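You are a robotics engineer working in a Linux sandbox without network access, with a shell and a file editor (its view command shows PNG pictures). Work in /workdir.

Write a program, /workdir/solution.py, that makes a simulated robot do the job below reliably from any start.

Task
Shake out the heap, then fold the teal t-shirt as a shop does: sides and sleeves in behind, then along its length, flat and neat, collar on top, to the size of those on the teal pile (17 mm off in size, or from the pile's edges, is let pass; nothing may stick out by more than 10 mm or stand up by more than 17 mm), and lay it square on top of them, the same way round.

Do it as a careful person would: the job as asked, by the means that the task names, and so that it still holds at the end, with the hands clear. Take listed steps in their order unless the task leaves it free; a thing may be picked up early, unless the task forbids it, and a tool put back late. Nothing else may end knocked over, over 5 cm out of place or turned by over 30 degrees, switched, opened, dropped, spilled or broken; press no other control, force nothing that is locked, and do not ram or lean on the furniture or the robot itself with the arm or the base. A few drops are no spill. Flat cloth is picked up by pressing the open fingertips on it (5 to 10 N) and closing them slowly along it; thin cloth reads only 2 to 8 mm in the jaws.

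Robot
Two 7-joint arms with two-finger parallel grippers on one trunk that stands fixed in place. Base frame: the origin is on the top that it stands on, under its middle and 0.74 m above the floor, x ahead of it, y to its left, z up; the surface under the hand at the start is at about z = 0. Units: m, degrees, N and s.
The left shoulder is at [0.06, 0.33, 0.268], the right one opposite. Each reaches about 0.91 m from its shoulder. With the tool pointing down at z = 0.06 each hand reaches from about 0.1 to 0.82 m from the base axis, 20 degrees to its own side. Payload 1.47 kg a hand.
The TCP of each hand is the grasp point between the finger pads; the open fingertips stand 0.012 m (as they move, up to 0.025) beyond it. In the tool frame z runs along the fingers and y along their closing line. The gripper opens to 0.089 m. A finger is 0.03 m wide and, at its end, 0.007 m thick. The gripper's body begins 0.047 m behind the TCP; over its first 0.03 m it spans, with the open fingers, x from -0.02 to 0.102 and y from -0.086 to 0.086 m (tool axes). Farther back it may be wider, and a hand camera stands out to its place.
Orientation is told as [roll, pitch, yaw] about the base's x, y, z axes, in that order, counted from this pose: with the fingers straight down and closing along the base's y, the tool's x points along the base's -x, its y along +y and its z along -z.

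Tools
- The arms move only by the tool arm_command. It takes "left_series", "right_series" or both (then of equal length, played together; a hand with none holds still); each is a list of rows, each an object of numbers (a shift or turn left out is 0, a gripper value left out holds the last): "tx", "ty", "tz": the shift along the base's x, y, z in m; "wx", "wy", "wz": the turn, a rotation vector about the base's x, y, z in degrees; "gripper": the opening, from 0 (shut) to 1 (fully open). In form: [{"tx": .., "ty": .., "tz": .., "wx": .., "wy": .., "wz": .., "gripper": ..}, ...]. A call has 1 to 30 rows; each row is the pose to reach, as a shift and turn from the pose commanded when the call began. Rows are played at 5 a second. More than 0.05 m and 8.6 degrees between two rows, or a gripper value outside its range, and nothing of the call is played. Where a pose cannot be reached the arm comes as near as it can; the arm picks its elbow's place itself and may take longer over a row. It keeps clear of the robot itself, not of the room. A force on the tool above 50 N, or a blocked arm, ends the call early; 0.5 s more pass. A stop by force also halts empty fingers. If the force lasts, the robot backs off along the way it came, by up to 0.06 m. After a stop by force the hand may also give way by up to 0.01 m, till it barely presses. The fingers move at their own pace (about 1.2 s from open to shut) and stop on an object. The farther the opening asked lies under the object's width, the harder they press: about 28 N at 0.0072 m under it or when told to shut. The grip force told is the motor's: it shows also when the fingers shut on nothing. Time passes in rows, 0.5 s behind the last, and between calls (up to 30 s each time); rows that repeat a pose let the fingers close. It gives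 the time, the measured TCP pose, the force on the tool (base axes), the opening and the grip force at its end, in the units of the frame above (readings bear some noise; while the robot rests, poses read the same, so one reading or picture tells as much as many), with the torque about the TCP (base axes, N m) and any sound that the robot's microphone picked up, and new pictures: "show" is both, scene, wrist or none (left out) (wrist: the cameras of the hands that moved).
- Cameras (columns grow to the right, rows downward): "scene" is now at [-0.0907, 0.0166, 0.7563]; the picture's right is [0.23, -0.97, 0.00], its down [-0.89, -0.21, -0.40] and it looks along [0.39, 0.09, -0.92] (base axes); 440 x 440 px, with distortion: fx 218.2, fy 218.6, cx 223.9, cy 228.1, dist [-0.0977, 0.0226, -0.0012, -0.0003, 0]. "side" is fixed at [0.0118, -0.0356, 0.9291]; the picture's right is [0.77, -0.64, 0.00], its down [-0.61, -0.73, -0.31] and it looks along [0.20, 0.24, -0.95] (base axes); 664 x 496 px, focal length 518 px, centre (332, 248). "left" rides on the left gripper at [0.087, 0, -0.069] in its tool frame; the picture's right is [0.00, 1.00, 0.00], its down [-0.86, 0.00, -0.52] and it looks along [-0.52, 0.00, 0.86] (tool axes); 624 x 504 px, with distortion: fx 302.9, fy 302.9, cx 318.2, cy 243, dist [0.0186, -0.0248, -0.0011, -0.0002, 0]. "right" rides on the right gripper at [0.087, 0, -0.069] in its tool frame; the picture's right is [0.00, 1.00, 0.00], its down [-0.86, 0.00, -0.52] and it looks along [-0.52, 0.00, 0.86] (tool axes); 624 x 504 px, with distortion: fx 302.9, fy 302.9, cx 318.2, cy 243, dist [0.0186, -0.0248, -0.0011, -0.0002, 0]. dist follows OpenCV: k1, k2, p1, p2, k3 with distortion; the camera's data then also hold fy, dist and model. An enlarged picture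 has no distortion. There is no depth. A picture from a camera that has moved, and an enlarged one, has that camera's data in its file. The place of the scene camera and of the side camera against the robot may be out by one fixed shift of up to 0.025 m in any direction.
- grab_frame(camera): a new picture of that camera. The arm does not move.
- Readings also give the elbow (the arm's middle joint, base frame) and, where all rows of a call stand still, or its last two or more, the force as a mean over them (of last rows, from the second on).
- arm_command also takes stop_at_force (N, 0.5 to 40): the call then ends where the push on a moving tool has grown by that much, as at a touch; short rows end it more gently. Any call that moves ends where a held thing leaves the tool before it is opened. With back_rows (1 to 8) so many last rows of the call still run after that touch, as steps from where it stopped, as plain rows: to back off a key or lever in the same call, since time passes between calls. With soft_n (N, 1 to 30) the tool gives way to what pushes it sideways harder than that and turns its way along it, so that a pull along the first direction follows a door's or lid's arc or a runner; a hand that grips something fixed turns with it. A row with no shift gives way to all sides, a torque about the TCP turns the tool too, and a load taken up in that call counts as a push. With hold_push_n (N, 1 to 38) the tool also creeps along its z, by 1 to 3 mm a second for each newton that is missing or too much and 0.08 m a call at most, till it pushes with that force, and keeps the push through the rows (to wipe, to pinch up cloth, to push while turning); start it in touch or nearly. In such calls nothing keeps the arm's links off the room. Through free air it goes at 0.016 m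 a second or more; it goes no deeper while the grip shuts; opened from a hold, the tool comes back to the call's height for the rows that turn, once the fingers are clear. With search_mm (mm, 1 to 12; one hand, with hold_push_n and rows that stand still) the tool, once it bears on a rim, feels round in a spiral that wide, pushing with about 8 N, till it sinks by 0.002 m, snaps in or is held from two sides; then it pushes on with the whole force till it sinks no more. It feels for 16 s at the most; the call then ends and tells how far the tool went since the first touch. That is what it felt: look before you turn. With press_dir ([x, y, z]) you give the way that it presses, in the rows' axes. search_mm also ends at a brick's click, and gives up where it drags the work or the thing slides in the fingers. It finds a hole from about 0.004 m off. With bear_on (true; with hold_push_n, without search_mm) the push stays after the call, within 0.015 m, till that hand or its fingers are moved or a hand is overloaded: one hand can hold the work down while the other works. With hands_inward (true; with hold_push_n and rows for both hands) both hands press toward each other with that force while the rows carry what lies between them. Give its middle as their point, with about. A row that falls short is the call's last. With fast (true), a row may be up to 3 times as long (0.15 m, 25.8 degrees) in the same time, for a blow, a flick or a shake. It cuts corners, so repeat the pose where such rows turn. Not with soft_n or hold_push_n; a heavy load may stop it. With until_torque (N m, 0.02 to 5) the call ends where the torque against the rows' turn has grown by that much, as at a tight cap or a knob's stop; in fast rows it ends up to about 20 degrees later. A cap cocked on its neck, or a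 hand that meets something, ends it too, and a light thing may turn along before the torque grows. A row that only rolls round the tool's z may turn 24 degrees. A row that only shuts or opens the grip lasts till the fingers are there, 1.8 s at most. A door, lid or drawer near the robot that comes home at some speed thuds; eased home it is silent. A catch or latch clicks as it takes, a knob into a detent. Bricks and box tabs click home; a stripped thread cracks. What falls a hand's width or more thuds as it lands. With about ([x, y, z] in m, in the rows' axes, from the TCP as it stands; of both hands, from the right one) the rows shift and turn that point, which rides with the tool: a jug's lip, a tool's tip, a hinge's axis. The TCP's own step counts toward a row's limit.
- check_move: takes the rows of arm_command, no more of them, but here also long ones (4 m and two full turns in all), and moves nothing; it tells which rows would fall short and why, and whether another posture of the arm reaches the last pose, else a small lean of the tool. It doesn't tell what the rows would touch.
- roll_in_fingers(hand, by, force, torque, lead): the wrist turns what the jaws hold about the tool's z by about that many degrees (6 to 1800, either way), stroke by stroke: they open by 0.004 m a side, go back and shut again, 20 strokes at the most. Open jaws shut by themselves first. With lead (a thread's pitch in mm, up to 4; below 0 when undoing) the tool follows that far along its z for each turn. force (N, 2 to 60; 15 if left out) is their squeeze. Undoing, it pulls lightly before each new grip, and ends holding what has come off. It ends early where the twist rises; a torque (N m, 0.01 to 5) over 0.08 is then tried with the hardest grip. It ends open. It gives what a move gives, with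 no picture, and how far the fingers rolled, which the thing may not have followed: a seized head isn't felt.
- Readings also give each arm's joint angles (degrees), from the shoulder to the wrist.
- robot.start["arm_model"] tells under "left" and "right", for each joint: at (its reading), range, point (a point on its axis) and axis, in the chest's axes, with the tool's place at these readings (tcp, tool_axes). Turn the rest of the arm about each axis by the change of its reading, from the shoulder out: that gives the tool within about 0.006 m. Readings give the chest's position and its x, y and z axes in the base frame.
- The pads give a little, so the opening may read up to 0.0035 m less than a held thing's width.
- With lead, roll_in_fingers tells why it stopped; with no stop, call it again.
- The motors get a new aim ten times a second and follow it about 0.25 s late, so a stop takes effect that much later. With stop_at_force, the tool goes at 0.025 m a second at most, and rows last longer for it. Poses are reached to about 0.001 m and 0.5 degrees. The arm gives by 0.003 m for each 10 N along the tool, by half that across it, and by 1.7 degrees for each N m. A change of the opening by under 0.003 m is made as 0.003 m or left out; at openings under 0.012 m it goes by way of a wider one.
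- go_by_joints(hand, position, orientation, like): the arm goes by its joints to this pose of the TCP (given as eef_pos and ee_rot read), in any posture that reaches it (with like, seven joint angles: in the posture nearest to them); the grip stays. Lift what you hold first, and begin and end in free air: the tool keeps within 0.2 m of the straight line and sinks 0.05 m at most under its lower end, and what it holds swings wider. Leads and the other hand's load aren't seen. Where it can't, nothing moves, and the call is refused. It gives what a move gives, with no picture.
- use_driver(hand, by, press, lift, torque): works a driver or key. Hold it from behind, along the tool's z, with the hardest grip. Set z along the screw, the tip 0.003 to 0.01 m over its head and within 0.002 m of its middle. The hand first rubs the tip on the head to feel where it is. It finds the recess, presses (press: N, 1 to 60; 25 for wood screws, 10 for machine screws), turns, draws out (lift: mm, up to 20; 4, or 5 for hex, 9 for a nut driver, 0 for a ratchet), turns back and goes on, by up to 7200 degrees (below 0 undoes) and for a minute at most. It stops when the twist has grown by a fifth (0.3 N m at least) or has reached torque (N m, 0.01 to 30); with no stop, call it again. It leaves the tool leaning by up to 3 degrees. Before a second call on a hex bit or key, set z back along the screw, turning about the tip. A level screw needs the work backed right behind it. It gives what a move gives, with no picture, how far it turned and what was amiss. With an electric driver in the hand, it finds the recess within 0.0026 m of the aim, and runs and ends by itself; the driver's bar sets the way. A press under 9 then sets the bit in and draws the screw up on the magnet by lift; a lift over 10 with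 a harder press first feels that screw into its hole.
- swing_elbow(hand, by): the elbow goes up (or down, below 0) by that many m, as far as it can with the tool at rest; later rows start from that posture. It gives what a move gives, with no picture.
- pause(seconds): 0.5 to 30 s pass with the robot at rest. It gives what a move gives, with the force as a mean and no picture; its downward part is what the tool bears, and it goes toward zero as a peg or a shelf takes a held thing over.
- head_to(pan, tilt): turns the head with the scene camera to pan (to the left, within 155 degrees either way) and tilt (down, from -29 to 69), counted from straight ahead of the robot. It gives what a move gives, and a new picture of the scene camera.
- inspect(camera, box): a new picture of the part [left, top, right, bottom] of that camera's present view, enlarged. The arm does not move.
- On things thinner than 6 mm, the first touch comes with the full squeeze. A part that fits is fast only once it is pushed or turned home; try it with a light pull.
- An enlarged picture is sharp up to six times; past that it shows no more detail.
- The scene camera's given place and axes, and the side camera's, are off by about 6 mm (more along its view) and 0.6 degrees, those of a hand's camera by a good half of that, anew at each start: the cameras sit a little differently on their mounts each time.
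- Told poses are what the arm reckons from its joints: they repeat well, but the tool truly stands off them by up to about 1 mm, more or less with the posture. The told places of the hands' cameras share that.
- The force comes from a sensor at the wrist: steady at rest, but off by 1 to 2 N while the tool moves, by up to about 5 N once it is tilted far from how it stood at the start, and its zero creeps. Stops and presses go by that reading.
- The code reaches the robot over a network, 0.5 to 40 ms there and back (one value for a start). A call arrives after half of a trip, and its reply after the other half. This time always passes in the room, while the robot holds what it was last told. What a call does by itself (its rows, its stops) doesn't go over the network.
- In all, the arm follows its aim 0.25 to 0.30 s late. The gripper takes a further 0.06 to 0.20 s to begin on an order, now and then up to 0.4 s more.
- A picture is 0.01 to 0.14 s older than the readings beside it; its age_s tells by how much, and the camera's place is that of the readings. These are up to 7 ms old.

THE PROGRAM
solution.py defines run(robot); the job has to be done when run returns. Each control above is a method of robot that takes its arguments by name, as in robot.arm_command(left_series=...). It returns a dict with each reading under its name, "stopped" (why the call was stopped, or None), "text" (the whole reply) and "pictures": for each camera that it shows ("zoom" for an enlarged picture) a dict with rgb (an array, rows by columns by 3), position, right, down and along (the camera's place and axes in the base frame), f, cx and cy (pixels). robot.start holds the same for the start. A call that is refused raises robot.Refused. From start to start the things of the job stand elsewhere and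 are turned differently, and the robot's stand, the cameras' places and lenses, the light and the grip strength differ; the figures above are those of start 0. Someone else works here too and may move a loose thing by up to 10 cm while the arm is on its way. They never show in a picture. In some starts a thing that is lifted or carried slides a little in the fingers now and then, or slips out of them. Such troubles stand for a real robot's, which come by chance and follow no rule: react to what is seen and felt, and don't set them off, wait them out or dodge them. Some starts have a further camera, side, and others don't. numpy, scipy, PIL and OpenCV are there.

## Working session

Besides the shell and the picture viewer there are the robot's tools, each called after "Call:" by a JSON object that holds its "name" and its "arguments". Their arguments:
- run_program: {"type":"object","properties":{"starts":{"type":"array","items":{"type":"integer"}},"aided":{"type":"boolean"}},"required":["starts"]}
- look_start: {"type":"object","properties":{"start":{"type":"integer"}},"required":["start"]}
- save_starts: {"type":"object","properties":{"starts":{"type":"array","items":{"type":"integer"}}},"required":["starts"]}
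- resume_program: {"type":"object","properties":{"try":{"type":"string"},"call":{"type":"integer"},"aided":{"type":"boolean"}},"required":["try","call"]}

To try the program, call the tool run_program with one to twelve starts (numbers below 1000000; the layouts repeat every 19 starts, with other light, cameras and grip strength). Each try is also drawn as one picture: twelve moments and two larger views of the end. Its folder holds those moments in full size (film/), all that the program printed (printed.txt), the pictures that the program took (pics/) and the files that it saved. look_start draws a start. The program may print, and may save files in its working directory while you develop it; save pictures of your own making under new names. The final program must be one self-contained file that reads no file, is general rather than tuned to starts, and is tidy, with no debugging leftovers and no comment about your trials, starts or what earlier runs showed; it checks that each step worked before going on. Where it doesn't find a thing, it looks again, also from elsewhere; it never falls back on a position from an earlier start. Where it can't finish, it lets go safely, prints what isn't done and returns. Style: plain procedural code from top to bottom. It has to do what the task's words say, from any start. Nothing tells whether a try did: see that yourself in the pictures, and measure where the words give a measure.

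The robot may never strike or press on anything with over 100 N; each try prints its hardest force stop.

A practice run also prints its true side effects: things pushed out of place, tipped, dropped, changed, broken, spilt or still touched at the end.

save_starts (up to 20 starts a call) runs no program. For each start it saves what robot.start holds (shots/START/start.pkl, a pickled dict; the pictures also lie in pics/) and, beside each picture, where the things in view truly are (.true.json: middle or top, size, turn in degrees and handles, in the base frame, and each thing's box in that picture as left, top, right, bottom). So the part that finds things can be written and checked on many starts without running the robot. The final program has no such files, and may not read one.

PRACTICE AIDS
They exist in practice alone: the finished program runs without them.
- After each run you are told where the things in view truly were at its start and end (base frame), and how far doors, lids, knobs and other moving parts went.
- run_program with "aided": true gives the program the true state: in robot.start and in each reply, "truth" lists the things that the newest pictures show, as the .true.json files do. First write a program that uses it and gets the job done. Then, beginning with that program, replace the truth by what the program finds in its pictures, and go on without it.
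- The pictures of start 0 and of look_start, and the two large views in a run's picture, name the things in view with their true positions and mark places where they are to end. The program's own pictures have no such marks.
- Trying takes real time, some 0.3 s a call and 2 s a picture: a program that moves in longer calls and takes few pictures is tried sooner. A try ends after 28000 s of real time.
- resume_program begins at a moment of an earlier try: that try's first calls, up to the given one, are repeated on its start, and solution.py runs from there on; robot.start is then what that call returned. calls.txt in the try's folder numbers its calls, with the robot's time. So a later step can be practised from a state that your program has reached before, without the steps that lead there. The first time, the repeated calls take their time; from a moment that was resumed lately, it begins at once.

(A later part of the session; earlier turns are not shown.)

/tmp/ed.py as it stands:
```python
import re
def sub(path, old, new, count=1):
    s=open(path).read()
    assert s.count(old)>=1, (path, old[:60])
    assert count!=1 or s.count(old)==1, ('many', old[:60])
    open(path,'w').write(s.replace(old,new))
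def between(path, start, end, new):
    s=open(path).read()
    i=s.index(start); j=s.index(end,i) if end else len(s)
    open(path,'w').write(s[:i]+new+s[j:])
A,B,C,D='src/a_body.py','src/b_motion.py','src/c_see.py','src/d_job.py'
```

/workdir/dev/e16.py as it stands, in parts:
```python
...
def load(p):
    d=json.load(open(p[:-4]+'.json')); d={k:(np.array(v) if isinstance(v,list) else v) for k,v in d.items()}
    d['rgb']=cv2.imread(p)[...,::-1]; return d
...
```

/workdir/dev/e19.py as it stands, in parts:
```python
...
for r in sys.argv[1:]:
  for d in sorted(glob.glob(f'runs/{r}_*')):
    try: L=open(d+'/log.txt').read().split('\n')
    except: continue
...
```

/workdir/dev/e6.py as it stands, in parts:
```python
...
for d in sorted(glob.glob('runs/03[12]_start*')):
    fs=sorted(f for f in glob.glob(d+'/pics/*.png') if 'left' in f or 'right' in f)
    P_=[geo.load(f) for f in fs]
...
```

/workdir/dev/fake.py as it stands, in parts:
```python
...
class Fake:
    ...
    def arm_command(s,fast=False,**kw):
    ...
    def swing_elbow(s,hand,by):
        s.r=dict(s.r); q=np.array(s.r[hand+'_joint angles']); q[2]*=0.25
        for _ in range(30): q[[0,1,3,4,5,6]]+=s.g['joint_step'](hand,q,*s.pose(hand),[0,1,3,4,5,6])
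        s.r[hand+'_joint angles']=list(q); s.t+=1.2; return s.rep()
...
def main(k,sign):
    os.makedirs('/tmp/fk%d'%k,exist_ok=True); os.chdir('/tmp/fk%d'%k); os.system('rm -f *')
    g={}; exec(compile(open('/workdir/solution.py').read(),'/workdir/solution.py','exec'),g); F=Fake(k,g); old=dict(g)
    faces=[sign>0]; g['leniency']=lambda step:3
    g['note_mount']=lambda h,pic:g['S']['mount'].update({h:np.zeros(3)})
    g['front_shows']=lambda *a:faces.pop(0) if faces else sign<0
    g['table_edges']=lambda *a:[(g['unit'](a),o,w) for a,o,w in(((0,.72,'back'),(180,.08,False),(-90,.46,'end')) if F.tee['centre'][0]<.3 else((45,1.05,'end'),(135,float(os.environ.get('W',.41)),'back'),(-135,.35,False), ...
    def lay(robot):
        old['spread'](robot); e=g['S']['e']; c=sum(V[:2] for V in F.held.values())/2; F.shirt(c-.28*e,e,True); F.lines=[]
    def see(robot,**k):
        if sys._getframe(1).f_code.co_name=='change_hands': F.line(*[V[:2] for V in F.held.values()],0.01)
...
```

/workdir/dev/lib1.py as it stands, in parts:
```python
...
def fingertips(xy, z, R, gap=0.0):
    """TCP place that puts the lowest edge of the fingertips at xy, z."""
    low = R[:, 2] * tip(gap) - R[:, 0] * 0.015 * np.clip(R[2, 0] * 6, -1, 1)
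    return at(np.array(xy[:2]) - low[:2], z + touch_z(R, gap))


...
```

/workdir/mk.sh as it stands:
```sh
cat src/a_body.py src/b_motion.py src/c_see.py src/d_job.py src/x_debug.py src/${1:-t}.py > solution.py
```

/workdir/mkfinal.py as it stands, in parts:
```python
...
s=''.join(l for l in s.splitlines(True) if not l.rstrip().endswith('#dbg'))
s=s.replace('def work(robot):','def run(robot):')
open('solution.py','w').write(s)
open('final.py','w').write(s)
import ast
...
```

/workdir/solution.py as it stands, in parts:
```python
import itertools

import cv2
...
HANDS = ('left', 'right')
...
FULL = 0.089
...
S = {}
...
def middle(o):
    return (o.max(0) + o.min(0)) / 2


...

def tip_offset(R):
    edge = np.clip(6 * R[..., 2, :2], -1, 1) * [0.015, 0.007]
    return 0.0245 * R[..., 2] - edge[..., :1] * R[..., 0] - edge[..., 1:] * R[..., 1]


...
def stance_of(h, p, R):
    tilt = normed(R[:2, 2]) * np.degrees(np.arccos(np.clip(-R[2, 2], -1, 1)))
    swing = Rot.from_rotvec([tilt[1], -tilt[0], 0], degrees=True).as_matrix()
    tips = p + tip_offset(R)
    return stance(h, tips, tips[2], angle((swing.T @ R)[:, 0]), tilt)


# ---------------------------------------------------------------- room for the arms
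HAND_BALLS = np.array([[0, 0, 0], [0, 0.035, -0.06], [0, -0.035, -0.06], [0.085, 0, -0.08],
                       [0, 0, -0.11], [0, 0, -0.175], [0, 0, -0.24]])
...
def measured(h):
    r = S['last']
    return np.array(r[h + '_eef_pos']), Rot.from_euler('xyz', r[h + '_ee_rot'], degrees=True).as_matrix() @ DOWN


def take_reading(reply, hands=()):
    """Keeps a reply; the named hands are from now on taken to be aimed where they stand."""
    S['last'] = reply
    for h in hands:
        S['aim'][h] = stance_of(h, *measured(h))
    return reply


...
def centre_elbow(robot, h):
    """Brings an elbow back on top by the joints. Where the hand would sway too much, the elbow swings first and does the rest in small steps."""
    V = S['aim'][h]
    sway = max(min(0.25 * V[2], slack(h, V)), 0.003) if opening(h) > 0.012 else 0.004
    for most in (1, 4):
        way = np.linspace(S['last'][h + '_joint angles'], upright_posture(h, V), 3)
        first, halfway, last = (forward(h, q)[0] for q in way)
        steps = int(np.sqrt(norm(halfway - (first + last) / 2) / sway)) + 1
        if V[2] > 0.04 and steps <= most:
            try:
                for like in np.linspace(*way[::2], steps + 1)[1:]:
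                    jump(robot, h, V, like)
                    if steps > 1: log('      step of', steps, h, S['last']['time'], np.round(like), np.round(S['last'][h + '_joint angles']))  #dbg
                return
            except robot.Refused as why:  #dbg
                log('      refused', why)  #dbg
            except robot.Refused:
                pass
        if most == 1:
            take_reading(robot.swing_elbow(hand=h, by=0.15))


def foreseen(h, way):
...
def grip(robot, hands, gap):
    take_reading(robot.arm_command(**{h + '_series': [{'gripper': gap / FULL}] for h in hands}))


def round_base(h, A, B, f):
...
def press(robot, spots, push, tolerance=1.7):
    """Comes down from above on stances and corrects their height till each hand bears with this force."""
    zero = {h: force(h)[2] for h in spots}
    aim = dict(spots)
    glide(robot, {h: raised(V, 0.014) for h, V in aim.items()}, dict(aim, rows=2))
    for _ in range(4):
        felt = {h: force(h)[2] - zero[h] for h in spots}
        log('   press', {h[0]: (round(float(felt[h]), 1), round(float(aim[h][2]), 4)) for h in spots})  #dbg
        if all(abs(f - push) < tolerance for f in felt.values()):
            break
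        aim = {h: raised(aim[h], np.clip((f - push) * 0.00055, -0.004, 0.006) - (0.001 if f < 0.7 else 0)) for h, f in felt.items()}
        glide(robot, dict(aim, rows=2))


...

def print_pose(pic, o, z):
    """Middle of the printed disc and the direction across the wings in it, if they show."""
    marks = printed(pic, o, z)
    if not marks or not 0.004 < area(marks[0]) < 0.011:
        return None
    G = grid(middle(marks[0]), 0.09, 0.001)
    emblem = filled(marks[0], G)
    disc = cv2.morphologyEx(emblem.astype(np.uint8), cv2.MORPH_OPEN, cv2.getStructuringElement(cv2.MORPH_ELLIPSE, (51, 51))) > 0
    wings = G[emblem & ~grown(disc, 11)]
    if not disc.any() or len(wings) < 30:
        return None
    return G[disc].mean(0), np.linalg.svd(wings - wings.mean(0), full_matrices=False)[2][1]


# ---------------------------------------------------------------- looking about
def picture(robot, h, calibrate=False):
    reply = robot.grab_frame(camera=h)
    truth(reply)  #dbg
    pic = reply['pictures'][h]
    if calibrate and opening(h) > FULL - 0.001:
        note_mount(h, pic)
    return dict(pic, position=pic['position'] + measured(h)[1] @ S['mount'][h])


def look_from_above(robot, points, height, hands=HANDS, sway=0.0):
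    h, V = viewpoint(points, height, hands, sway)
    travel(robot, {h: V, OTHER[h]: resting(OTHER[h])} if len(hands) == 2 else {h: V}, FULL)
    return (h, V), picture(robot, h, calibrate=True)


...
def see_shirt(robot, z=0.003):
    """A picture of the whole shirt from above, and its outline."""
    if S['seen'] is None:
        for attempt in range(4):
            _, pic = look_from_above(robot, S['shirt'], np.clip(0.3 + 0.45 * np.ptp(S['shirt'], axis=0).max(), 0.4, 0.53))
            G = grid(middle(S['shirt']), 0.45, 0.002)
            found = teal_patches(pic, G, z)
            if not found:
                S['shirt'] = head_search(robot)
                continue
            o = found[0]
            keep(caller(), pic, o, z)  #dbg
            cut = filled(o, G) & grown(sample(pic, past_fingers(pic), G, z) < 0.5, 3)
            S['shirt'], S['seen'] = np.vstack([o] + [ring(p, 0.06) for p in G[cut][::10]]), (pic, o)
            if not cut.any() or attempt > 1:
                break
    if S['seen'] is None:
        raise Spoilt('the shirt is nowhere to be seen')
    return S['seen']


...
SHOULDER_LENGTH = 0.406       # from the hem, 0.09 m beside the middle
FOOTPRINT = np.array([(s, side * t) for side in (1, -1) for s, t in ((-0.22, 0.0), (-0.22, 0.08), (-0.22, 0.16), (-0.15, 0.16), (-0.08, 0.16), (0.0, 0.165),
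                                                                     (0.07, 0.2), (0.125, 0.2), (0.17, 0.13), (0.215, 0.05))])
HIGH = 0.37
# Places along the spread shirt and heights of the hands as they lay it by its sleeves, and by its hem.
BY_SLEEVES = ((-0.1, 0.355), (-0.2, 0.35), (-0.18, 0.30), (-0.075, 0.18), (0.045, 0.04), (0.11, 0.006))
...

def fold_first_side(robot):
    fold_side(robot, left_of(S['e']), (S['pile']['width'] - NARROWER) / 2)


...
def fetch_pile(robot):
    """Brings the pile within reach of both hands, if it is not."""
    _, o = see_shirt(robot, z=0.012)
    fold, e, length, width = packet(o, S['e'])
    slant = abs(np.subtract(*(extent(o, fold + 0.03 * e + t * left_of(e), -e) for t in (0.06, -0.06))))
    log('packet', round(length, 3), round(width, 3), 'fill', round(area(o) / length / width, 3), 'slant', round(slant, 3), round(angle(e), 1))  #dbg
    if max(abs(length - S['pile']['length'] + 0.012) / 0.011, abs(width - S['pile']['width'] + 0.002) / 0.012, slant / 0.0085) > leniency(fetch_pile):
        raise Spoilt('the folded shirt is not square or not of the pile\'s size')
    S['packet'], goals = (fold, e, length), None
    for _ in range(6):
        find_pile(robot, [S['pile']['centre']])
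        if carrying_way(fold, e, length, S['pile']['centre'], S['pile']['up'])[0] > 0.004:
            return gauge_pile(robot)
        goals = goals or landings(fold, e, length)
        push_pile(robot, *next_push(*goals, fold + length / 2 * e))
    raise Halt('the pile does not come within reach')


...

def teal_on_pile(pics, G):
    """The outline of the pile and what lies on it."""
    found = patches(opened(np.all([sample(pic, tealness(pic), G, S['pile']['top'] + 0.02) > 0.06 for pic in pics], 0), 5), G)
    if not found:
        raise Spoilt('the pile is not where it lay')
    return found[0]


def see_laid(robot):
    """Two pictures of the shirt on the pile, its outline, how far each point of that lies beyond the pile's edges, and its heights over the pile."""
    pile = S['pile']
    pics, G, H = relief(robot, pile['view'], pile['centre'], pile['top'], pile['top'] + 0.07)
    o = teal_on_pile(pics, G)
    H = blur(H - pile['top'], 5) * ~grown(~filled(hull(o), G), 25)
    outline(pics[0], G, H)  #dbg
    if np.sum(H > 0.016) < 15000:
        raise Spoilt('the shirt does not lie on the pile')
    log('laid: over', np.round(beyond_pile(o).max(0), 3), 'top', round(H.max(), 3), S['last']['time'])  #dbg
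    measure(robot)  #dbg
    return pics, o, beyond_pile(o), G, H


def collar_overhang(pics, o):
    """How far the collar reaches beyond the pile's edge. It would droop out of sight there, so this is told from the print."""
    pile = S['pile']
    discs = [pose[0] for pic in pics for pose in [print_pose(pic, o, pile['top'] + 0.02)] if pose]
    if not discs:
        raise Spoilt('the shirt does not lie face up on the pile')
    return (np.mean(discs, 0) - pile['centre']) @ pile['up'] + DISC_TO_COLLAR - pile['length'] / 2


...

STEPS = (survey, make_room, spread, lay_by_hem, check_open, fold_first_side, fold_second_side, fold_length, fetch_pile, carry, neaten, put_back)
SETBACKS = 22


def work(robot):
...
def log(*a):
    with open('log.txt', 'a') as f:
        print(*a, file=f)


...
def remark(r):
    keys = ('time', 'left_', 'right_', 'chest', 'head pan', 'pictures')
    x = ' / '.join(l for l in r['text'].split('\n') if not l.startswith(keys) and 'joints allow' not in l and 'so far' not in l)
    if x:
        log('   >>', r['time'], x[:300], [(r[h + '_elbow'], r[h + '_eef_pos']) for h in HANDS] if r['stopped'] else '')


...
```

```bash
cd /workdir && cat > dev/e20.py <<'EOF'
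import sys,glob,re,ast,json,numpy as np,cv2
g={};exec(open('/workdir/solution.py').read(),g); S=g['S']
for r in sys.argv[1:]:
  for d in sorted(glob.glob(f'runs/{r}_*')):
    L=open(d+'/log.txt').read().split('\n')
    lo=[l for l in L if l.startswith('laid: over')]
    if not lo: continue
    gl=[l for l in L if l.startswith('gauged')][-1]; pile=ast.literal_eval(gl[7:gl.index('}')+1]); pile={k:np.array(v) for k,v in pile.items()}; S['pile']=pile
    t=float(lo[-1].split()[-1]); calls=[l.split() for l in open(d+'/calls.txt')]
    n=sum(c[3]=='grab_frame' and float(c[1])>t+.3 for c in calls if len(c)>3 and c[0].isdigit())
    fs=sorted(f for f in glob.glob(d+'/pics/*.png') if 'left' in f or 'right' in f); fs=fs[len(fs)-n-2:len(fs)-n]
    pics=[]
    for f in fs:
        p=json.load(open(f[:-4]+'.json')); p={k:np.array(v) if isinstance(v,list) else v for k,v in p.items()}; p['rgb']=cv2.imread(f)[...,::-1]; pics.append(p)
    G=g['grid'](pile['centre'],.18,.001); o=g['teal_on_pile'](pics,G)
    print(d[5:],round(g['collar_overhang'](pics,o),3),[g['print_pose'](p,o,pile['top']+.02) is not None for p in pics],end=' | ')
EOF
python3 dev/e20.py 047 048 049
```

```text
047_start142 -0.002 [True, True] | 047_start144 0.006 [True, True] | 047_start148 0.008 [True, True] | 047_start149 -0.002 [True, True] | 047_start151 0.005 [True, True] | 047_start153 0.01 [True, True] | 047_start154 0.001 [True, True] | 047_start155 0.005 [True, True] | 047_start156 -0.002 [True, True] | 047_start157 -0.006 [True, True] | 047_start159 0.015 [True, True] | 047_start160 0.006 [True, True] | 048_start162 0.004 [True, True] | 048_start164 0.006 [True, True] | 048_start165 0.002 [True, True] | 048_start166 -0.005 [True, True] | 048_start169 0.006 [True, True] | 048_start170 -0.008 [True, True] | 048_start171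 0.007 [True, True] | 048_start172 0.009 [True, True] | 048_start175 0.013 [True, True] | 048_start176 -0.005 [True, True] | 048_start177 0.002 [True, True] | 048_start178 -0.003 [True, True] | 049_start180 0.004 [True, True] | 049_start182 -0.002 [True, True] | 049_start183 0.002 [True, True] | 049_start184 -0.003 [True, True] | 049_start186 0.006 [True, True] | 049_start187 0.003 [True, True] | 049_start188 0.044 [True, True] | 049_start191 -0.01 [True, True] | 049_start192 -0.003 [True, True] | 049_start193 -0.001 [True, True] | 049_start194 0.004 [True, True] | 049_start198 -0.013 [True, True] | 
```

```bash
cd /workdir && python3 - <<'EOF'
exec(open('/tmp/ed.py').read())
sub(B, "for h in hands}))\n", "for h in hands}))\n    remark(S['last'])  #dbg\n")
sub(B, "            take_reading(robot.swing_elbow(hand=h, by=0.15))\n", "            take_reading(robot.swing_elbow(hand=h, by=0.15))\n            if S['last']['stopped']: remark(S['last'])  #dbg\n")
EOF
sh mk.sh t_carry; python3 -c "
g={};exec(open('/workdir/solution.py').read(),g)"
```

```text
(no output)
```

Call:
{"name": "run_program", "arguments": {"starts": [188,180], "aided": true}}

```text
start 188: the program ran to its end; ended at 62 s after 34 calls; force stops 0; side effects: none; picture: runs/051_start188/film.png
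truly, at the start (base frame, m): teal t-shirt middle [0.151, 0.063, 0.032], its own corners (two of the hem, then the upper outer ends) [[0.155, -0.016, 0.001], [0.146, 0.056, 0.001], [0.249, 0.112, 0.001], [0.074, 0.008, 0.001]], the middle of its top edge [0.173, 0.147, 0.005], 20% lying open; folded teal t-shirt middle [0.198, 0.565, 0.031], turned -88.0 degrees; folded teal t-shirt middle [0.208, 0.57, 0.01], turned -91.0 degrees
truly, at the end (base frame, m): teal t-shirt middle [0.151, 0.063, 0.032], its own corners (two of the hem, then the upper outer ends) [[0.155, -0.016, 0.001], [0.146, 0.056, 0.001], [0.249, 0.112, 0.001], [0.074, 0.008, 0.001]], the middle of its top edge [0.173, 0.147, 0.005], 20% lying open; folded teal t-shirt middle [0.198, 0.565, 0.031], turned -88.0 degrees; folded teal t-shirt middle [0.208, 0.57, 0.01], turned -91.0 degrees; duster middle [0.281, 0.764, 0.018], its own corners [[0.375, 0.816, 0.005], [0.372, 0.729, 0.01], [0.19, 0.757, 0.001], [0.243, 0.85, 0.001]], 25% lying open

start 180: the program ran to its end; ended at 55 s after 31 calls; force stops 0; side effects: none; picture: runs/051_start180/film.png
truly, at the start (base frame, m): teal t-shirt middle [0.169, 0.057, 0.032], its own corners (two of the hem, then the upper outer ends) [[0.165, 0.136, 0.001], [0.174, 0.064, 0.001], [0.071, 0.008, 0.001], [0.246, 0.112, 0.001]], the middle of its top edge [0.147, -0.027, 0.005], 20% lying open; folded teal t-shirt middle [0.147, 0.538, 0.031], turned -71.0 degrees; folded teal t-shirt middle [0.156, 0.549, 0.01], turned -74.0 degrees; duster middle [0.281, 0.764, 0.018], its own corners [[0.375, 0.816, 0.005], [0.372, 0.729, 0.01], [0.19, 0.757, 0.001], [0.243, 0.85, 0.001]], 25% lying open
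truly, at the end (base frame, m): teal t-shirt middle [0.169, 0.057, 0.032], its own corners (two of the hem, then the upper outer ends) [[0.165, 0.136, 0.001], [0.174, 0.064, 0.001], [0.071, 0.008, 0.001], [0.246, 0.112, 0.001]], the middle of its top edge [0.147, -0.027, 0.005], 20% lying open; folded teal t-shirt middle [0.147, 0.538, 0.031], turned -71.0 degrees; folded teal t-shirt middle [0.156, 0.549, 0.01], turned -74.0 degrees; duster middle [0.281, 0.764, 0.018], its own corners [[0.375, 0.816, 0.005], [0.372, 0.729, 0.01], [0.19, 0.757, 0.001], [0.243, 0.85, 0.001]], 25% lying open
```

```bash
cd /workdir && grep -A1 -B2 '>>' runs/051_*/log.txt | cut -c1-420
```

```text
runs/051_start180/log.txt-   press {'l': (0.1, 0.001), 'r': (0.2, 0.001)}
runs/051_start180/log.txt-   press {'l': (5.4, -0.0035), 'r': (5.1, -0.0035)}
runs/051_start180/log.txt:   >> 29.2 stopped in row 1 (left hand): the held thing left the tool; the commanded pose is now the measured one [([0.1601, 0.306, 0.5472], [0.3738, 0.0752, 0.0279]), ([0.1501, -0.2641, 0.544], [0.3768, -0.0534, 0.0291])]
runs/051_start180/log.txt-pinched t 29.2 | l [0.374, 0.075, 0.028] F1.8 gap 0.0 q[-7, 11, 44, 150, 39, 12, 89] | r [0.377, -0.053, 0.029] F1.0 gap 0.0 q[38, 11, -4, 144, 84, 30, -135]
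--
runs/051_start188/log.txt-   press {'l': (5.7, -0.0036), 'r': (4.6, -0.0035)}
runs/051_start188/log.txt-   press {'l': (5.8, -0.004), 'r': (7.7, -0.0046)}
runs/051_start188/log.txt:   >> 38.6 stopped in row 1 (right hand): the held thing left the tool; the commanded pose is now the measured one [([0.165, 0.295, 0.544], [0.3795, 0.0691, 0.0285]), ([0.1532, -0.271, 0.545], [0.3719, -0.0593, 0.0254])]
runs/051_start188/log.txt-pinched t 38.6 | l [0.38, 0.069, 0.028] F0.8 gap 0.0 q[7, 12, 23, 145, 78, 26, 44] | r [0.372, -0.059, 0.025] F-0.2 gap 0.0 q[26, 11, 13, 143, 2, 22, -50]
```

```bash
cd /workdir && python3 - <<'EOF'
exec(open('/tmp/ed.py').read())
sub(B, """    take_reading(robot.arm_command(**{h + '_series': [{'gripper': gap / FULL}] for h in hands}))
    remark(S['last'])  #dbg
""", """    reply = take_reading(robot.arm_command(**{h + '_series': [{'gripper': gap / FULL}] for h in hands}))
    remark(reply)  #dbg
    if reply['stopped']:
        for h in hands:
            S['aim'][h] = np.r_[stance_of(h, *measured(h))[:3], S['aim'][h][3:]]
""")
sub(A, "import itertools\n", '''"""Shakes out the teal t-shirt, folds it as a shop does and lays it on the teal pile.

The shirt is held up by its sleeves, shaken and laid face down, then laid out once more by its hem. Its sides are folded
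onto its back and its hem toward its collar. Both hands lift it by that fold and lay it on the pile, which turns it face
up. A pile that only one hand reaches is pushed nearer for this, and back afterwards. Each step is checked in the hand
cameras' pictures; where one has gone wrong, the shirt is shaken out anew.
"""
import itertools
''')
sub(A, "S = {}\n", "S = {}       # what is known so far: the last reading, the hands' aims, the table, the shirt and the pile\n")
sub(A, "HAND_BALLS = np.array(", "# An arm is covered by 17 balls: 7 on the hand (their places in tool axes), 4 on the forearm, 3 on the upper arm and 3 on its base.\nHAND_BALLS = np.array(")
sub(A, "def tip_offset(R):\n", 'def tip_offset(R):\n    """From the TCP to the lowest edge of the shut fingertips."""\n')
sub(D, "def picture(robot, h, calibrate=False):\n", 'def picture(robot, h, calibrate=False):\n    """A new picture of a hand camera, with its place corrected for how it sits on its mount."""\n')
sub(D, "def look_from_above(robot, points, height, hands=HANDS, sway=0.0):\n", 'def look_from_above(robot, points, height, hands=HANDS, sway=0.0):\n    """Takes a hand camera over these places. Returns its viewpoint and its picture."""\n')
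sub(D, "def fold_first_side(robot):\n", 'def fold_first_side(robot):\n    """Folds one side, at half the pile\'s width from the middle."""\n')
sub(D, "    for attempt in range(4):\n        _, o = see_shirt(robot, z=0.006)\n", "    for _ in range(4):\n        _, o = see_shirt(robot, z=0.006)\n")
sub(D, '"""Brings the pile within reach of both hands, if it is not."""', '"""Makes sure that the folded shirt is square and of the pile\'s size, and brings the pile within reach of both hands, if it is not."""')
sub(D, "STEPS = (survey,", "# ---------------------------------------------------------------- the job\nSTEPS = (survey,")
sub(D, "def work(robot):\n", 'def work(robot):\n    """Takes the steps in order. After a halt a step is tried again; where the shirt is spoilt or was lifted, it is shaken out anew."""\n')
sub(D, "SETBACKS = 22\n", "SETBACKS = 22       # after so many the job is given up\n")
sub(D, "FOOTPRINT = np.array([(s, side * t) for side in (1, -1) for s, t in ((-0.22, 0.0), (-0.22, 0.08), (-0.22, 0.16), (-0.15, 0.16), (-0.08, 0.16), (0.0, 0.165),\n                                                                     (0.07, 0.2), (0.125, 0.2), (0.17, 0.13), (0.215, 0.05))])\nHIGH = 0.37\n",
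"""# The spread shirt's outline, along and across it from its middle.
HALF_OUTLINE = ((-0.22, 0.0), (-0.22, 0.08), (-0.22, 0.16), (-0.15, 0.16), (-0.08, 0.16),
                (0.0, 0.165), (0.07, 0.2), (0.125, 0.2), (0.17, 0.13), (0.215, 0.05))
FOOTPRINT = np.array([(s, side * t) for side in (1, -1) for s, t in HALF_OUTLINE])
HIGH = 0.37       # the height at which the shirt is shaken
""")
EOF
python3 mkfinal.py; awk 'length>140 {print FILENAME": "FNR": "length}' solution.py | wc -l; grep -n "^def " -A1 solution.py | grep -v '"""\|^--' | awk '/-    /{print prev} {prev=$0}' | cut -d: -f2 | cut -c5-40 | tr '\n' ';'; grep -n "log(\|dbg\|truth\|open(\|save(\|import" solution.py
```

```text
unused top level: ['run']
undefined: ['itertools', 'np', 'cv2', 'Rot']
1932 lines; longest 162 9
45
unit(a);angle(v);wrap(a);norm(v);normed(v);left_of(v);dot(a, b);middle(o);ring(centre, radius);stance(h, xy, z, cam=None, tilt=(0.0;raised(V, dz);stance_of(h, p, R);resting(h);with_hover(V);measured(h);force(h);opening(h);grip(robot, hands, gap);project(pic, P);blur(image, sigma);opened(mask, size);grown(mask, size);cells_from(mask);tealness(pic);shading(pic, fine, coarse);filled(o, G);hull(o);area(o);depth_in(o, p);print_mask(teal, red, inside);turn_head(robot, target);teal_patches(pic, G, z);widened(o, by);footprint(centre, e);end_stance(q, inward);pile_pose();holds(h);8:import itertools
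10:import cv2
11:import numpy as np
12:from scipy.spatial.transform import Rotation as Rot
639:    light = np.log(pic['rgb'].mean(2) + 5)
717:    light = blur(np.log(pic['rgb'].mean(2) + 10), 1.0)
747:    r, g, b = np.log(blur(pic['rgb'], 1.0) + 3).transpose(2, 0, 1)
1246:    bright, pale = (cv2.morphologyEx(image, cv2.MORPH_TOPHAT, np.ones((17, 1), np.uint8)) for image in (np.log(r + 5), 3 * r / (g + 5)))
1426:def check_open(robot):
```

```bash
cd /workdir; ls; sh mk.sh; timeout 500 python3 dev/fake.py 1 1 | tail -15
```

```text
__pycache__
dev
final.py
mk.sh
mkfinal.py
pics
runs
shots
solution.py
src
src_021
src_031
src_032
src_036
src_037
src_038
src_042
src_044
src_047
src_047b
src_049
start0
tuck left 0.012 [0.202, 0.135]
      elbow left 169.2 [0.11  0.121 0.128] [0.076 0.064 0.057] [-11. -36.  35.]
      elbow left 173.4 [0.    0.01  0.018] [0.033 0.033 0.041] [ 26. -30.   0.]
tuck left 0.012 [0.264, 0.106]
relief piled median -0.004 p95 -0.004 p99.5 -0.004
   press {'l': (0.0, 0.056)}
   press {'l': (0.0, 0.051)}
   press {'l': (0.0, 0.046)}
   press {'l': (0.0, 0.041)}
relief piled median -0.004 p95 -0.004 p99.5 -0.004
short [0.003 0.003 0.003 0.003] collar -0.023
== put_back 215.7
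astray 0.0 [0. 0.] 0
end t 220.6 | l [0.377, 0.513, 0.225] F0.0 gap 0.089 q[-25, -23, -4, 141, -2, 56, 1] | r [0.425, -0.349, 0.225] F0.0 gap 0.089 q[8, -24, -10, 141, -5, 57, 4]
 calls 103 cpu 12.548883265
```

```bash
cd /workdir; timeout 500 python3 dev/fake.py 0 -1 | tail -6; python3 mkfinal.py; wc -l solution.py; python3 -c "import solution"; cp -r src src_052; cp solution.py final_052.py
```

```text
astray 0.453 [ 0.355 -0.27 ] -55
push left room 0.023 risk 0.0028  [0.12  0.517] -9 fingers [0.116 0.   ] [-180.   15.] 273.1
pile {'centre': [0.124, 0.526], 'up': [0.98, -0.198], 'length': 0.214, 'width': 0.166} -11.4
astray 0.01 [0.004 0.008] -2
end t 291.4 | l [0.377, 0.513, 0.225] F0.0 gap 0.089 q[-16, -24, -12, 141, -6, 57, 5] | r [0.425, -0.349, 0.225] F0.0 gap 0.089 q[5, -23, -7, 141, -3, 57, 3]
 calls 135 cpu 24.865385540000002
unused top level: ['run']
undefined: ['np', 'Rot', 'cv2', 'itertools']
1932 lines; longest 162 9
1932 solution.py
```

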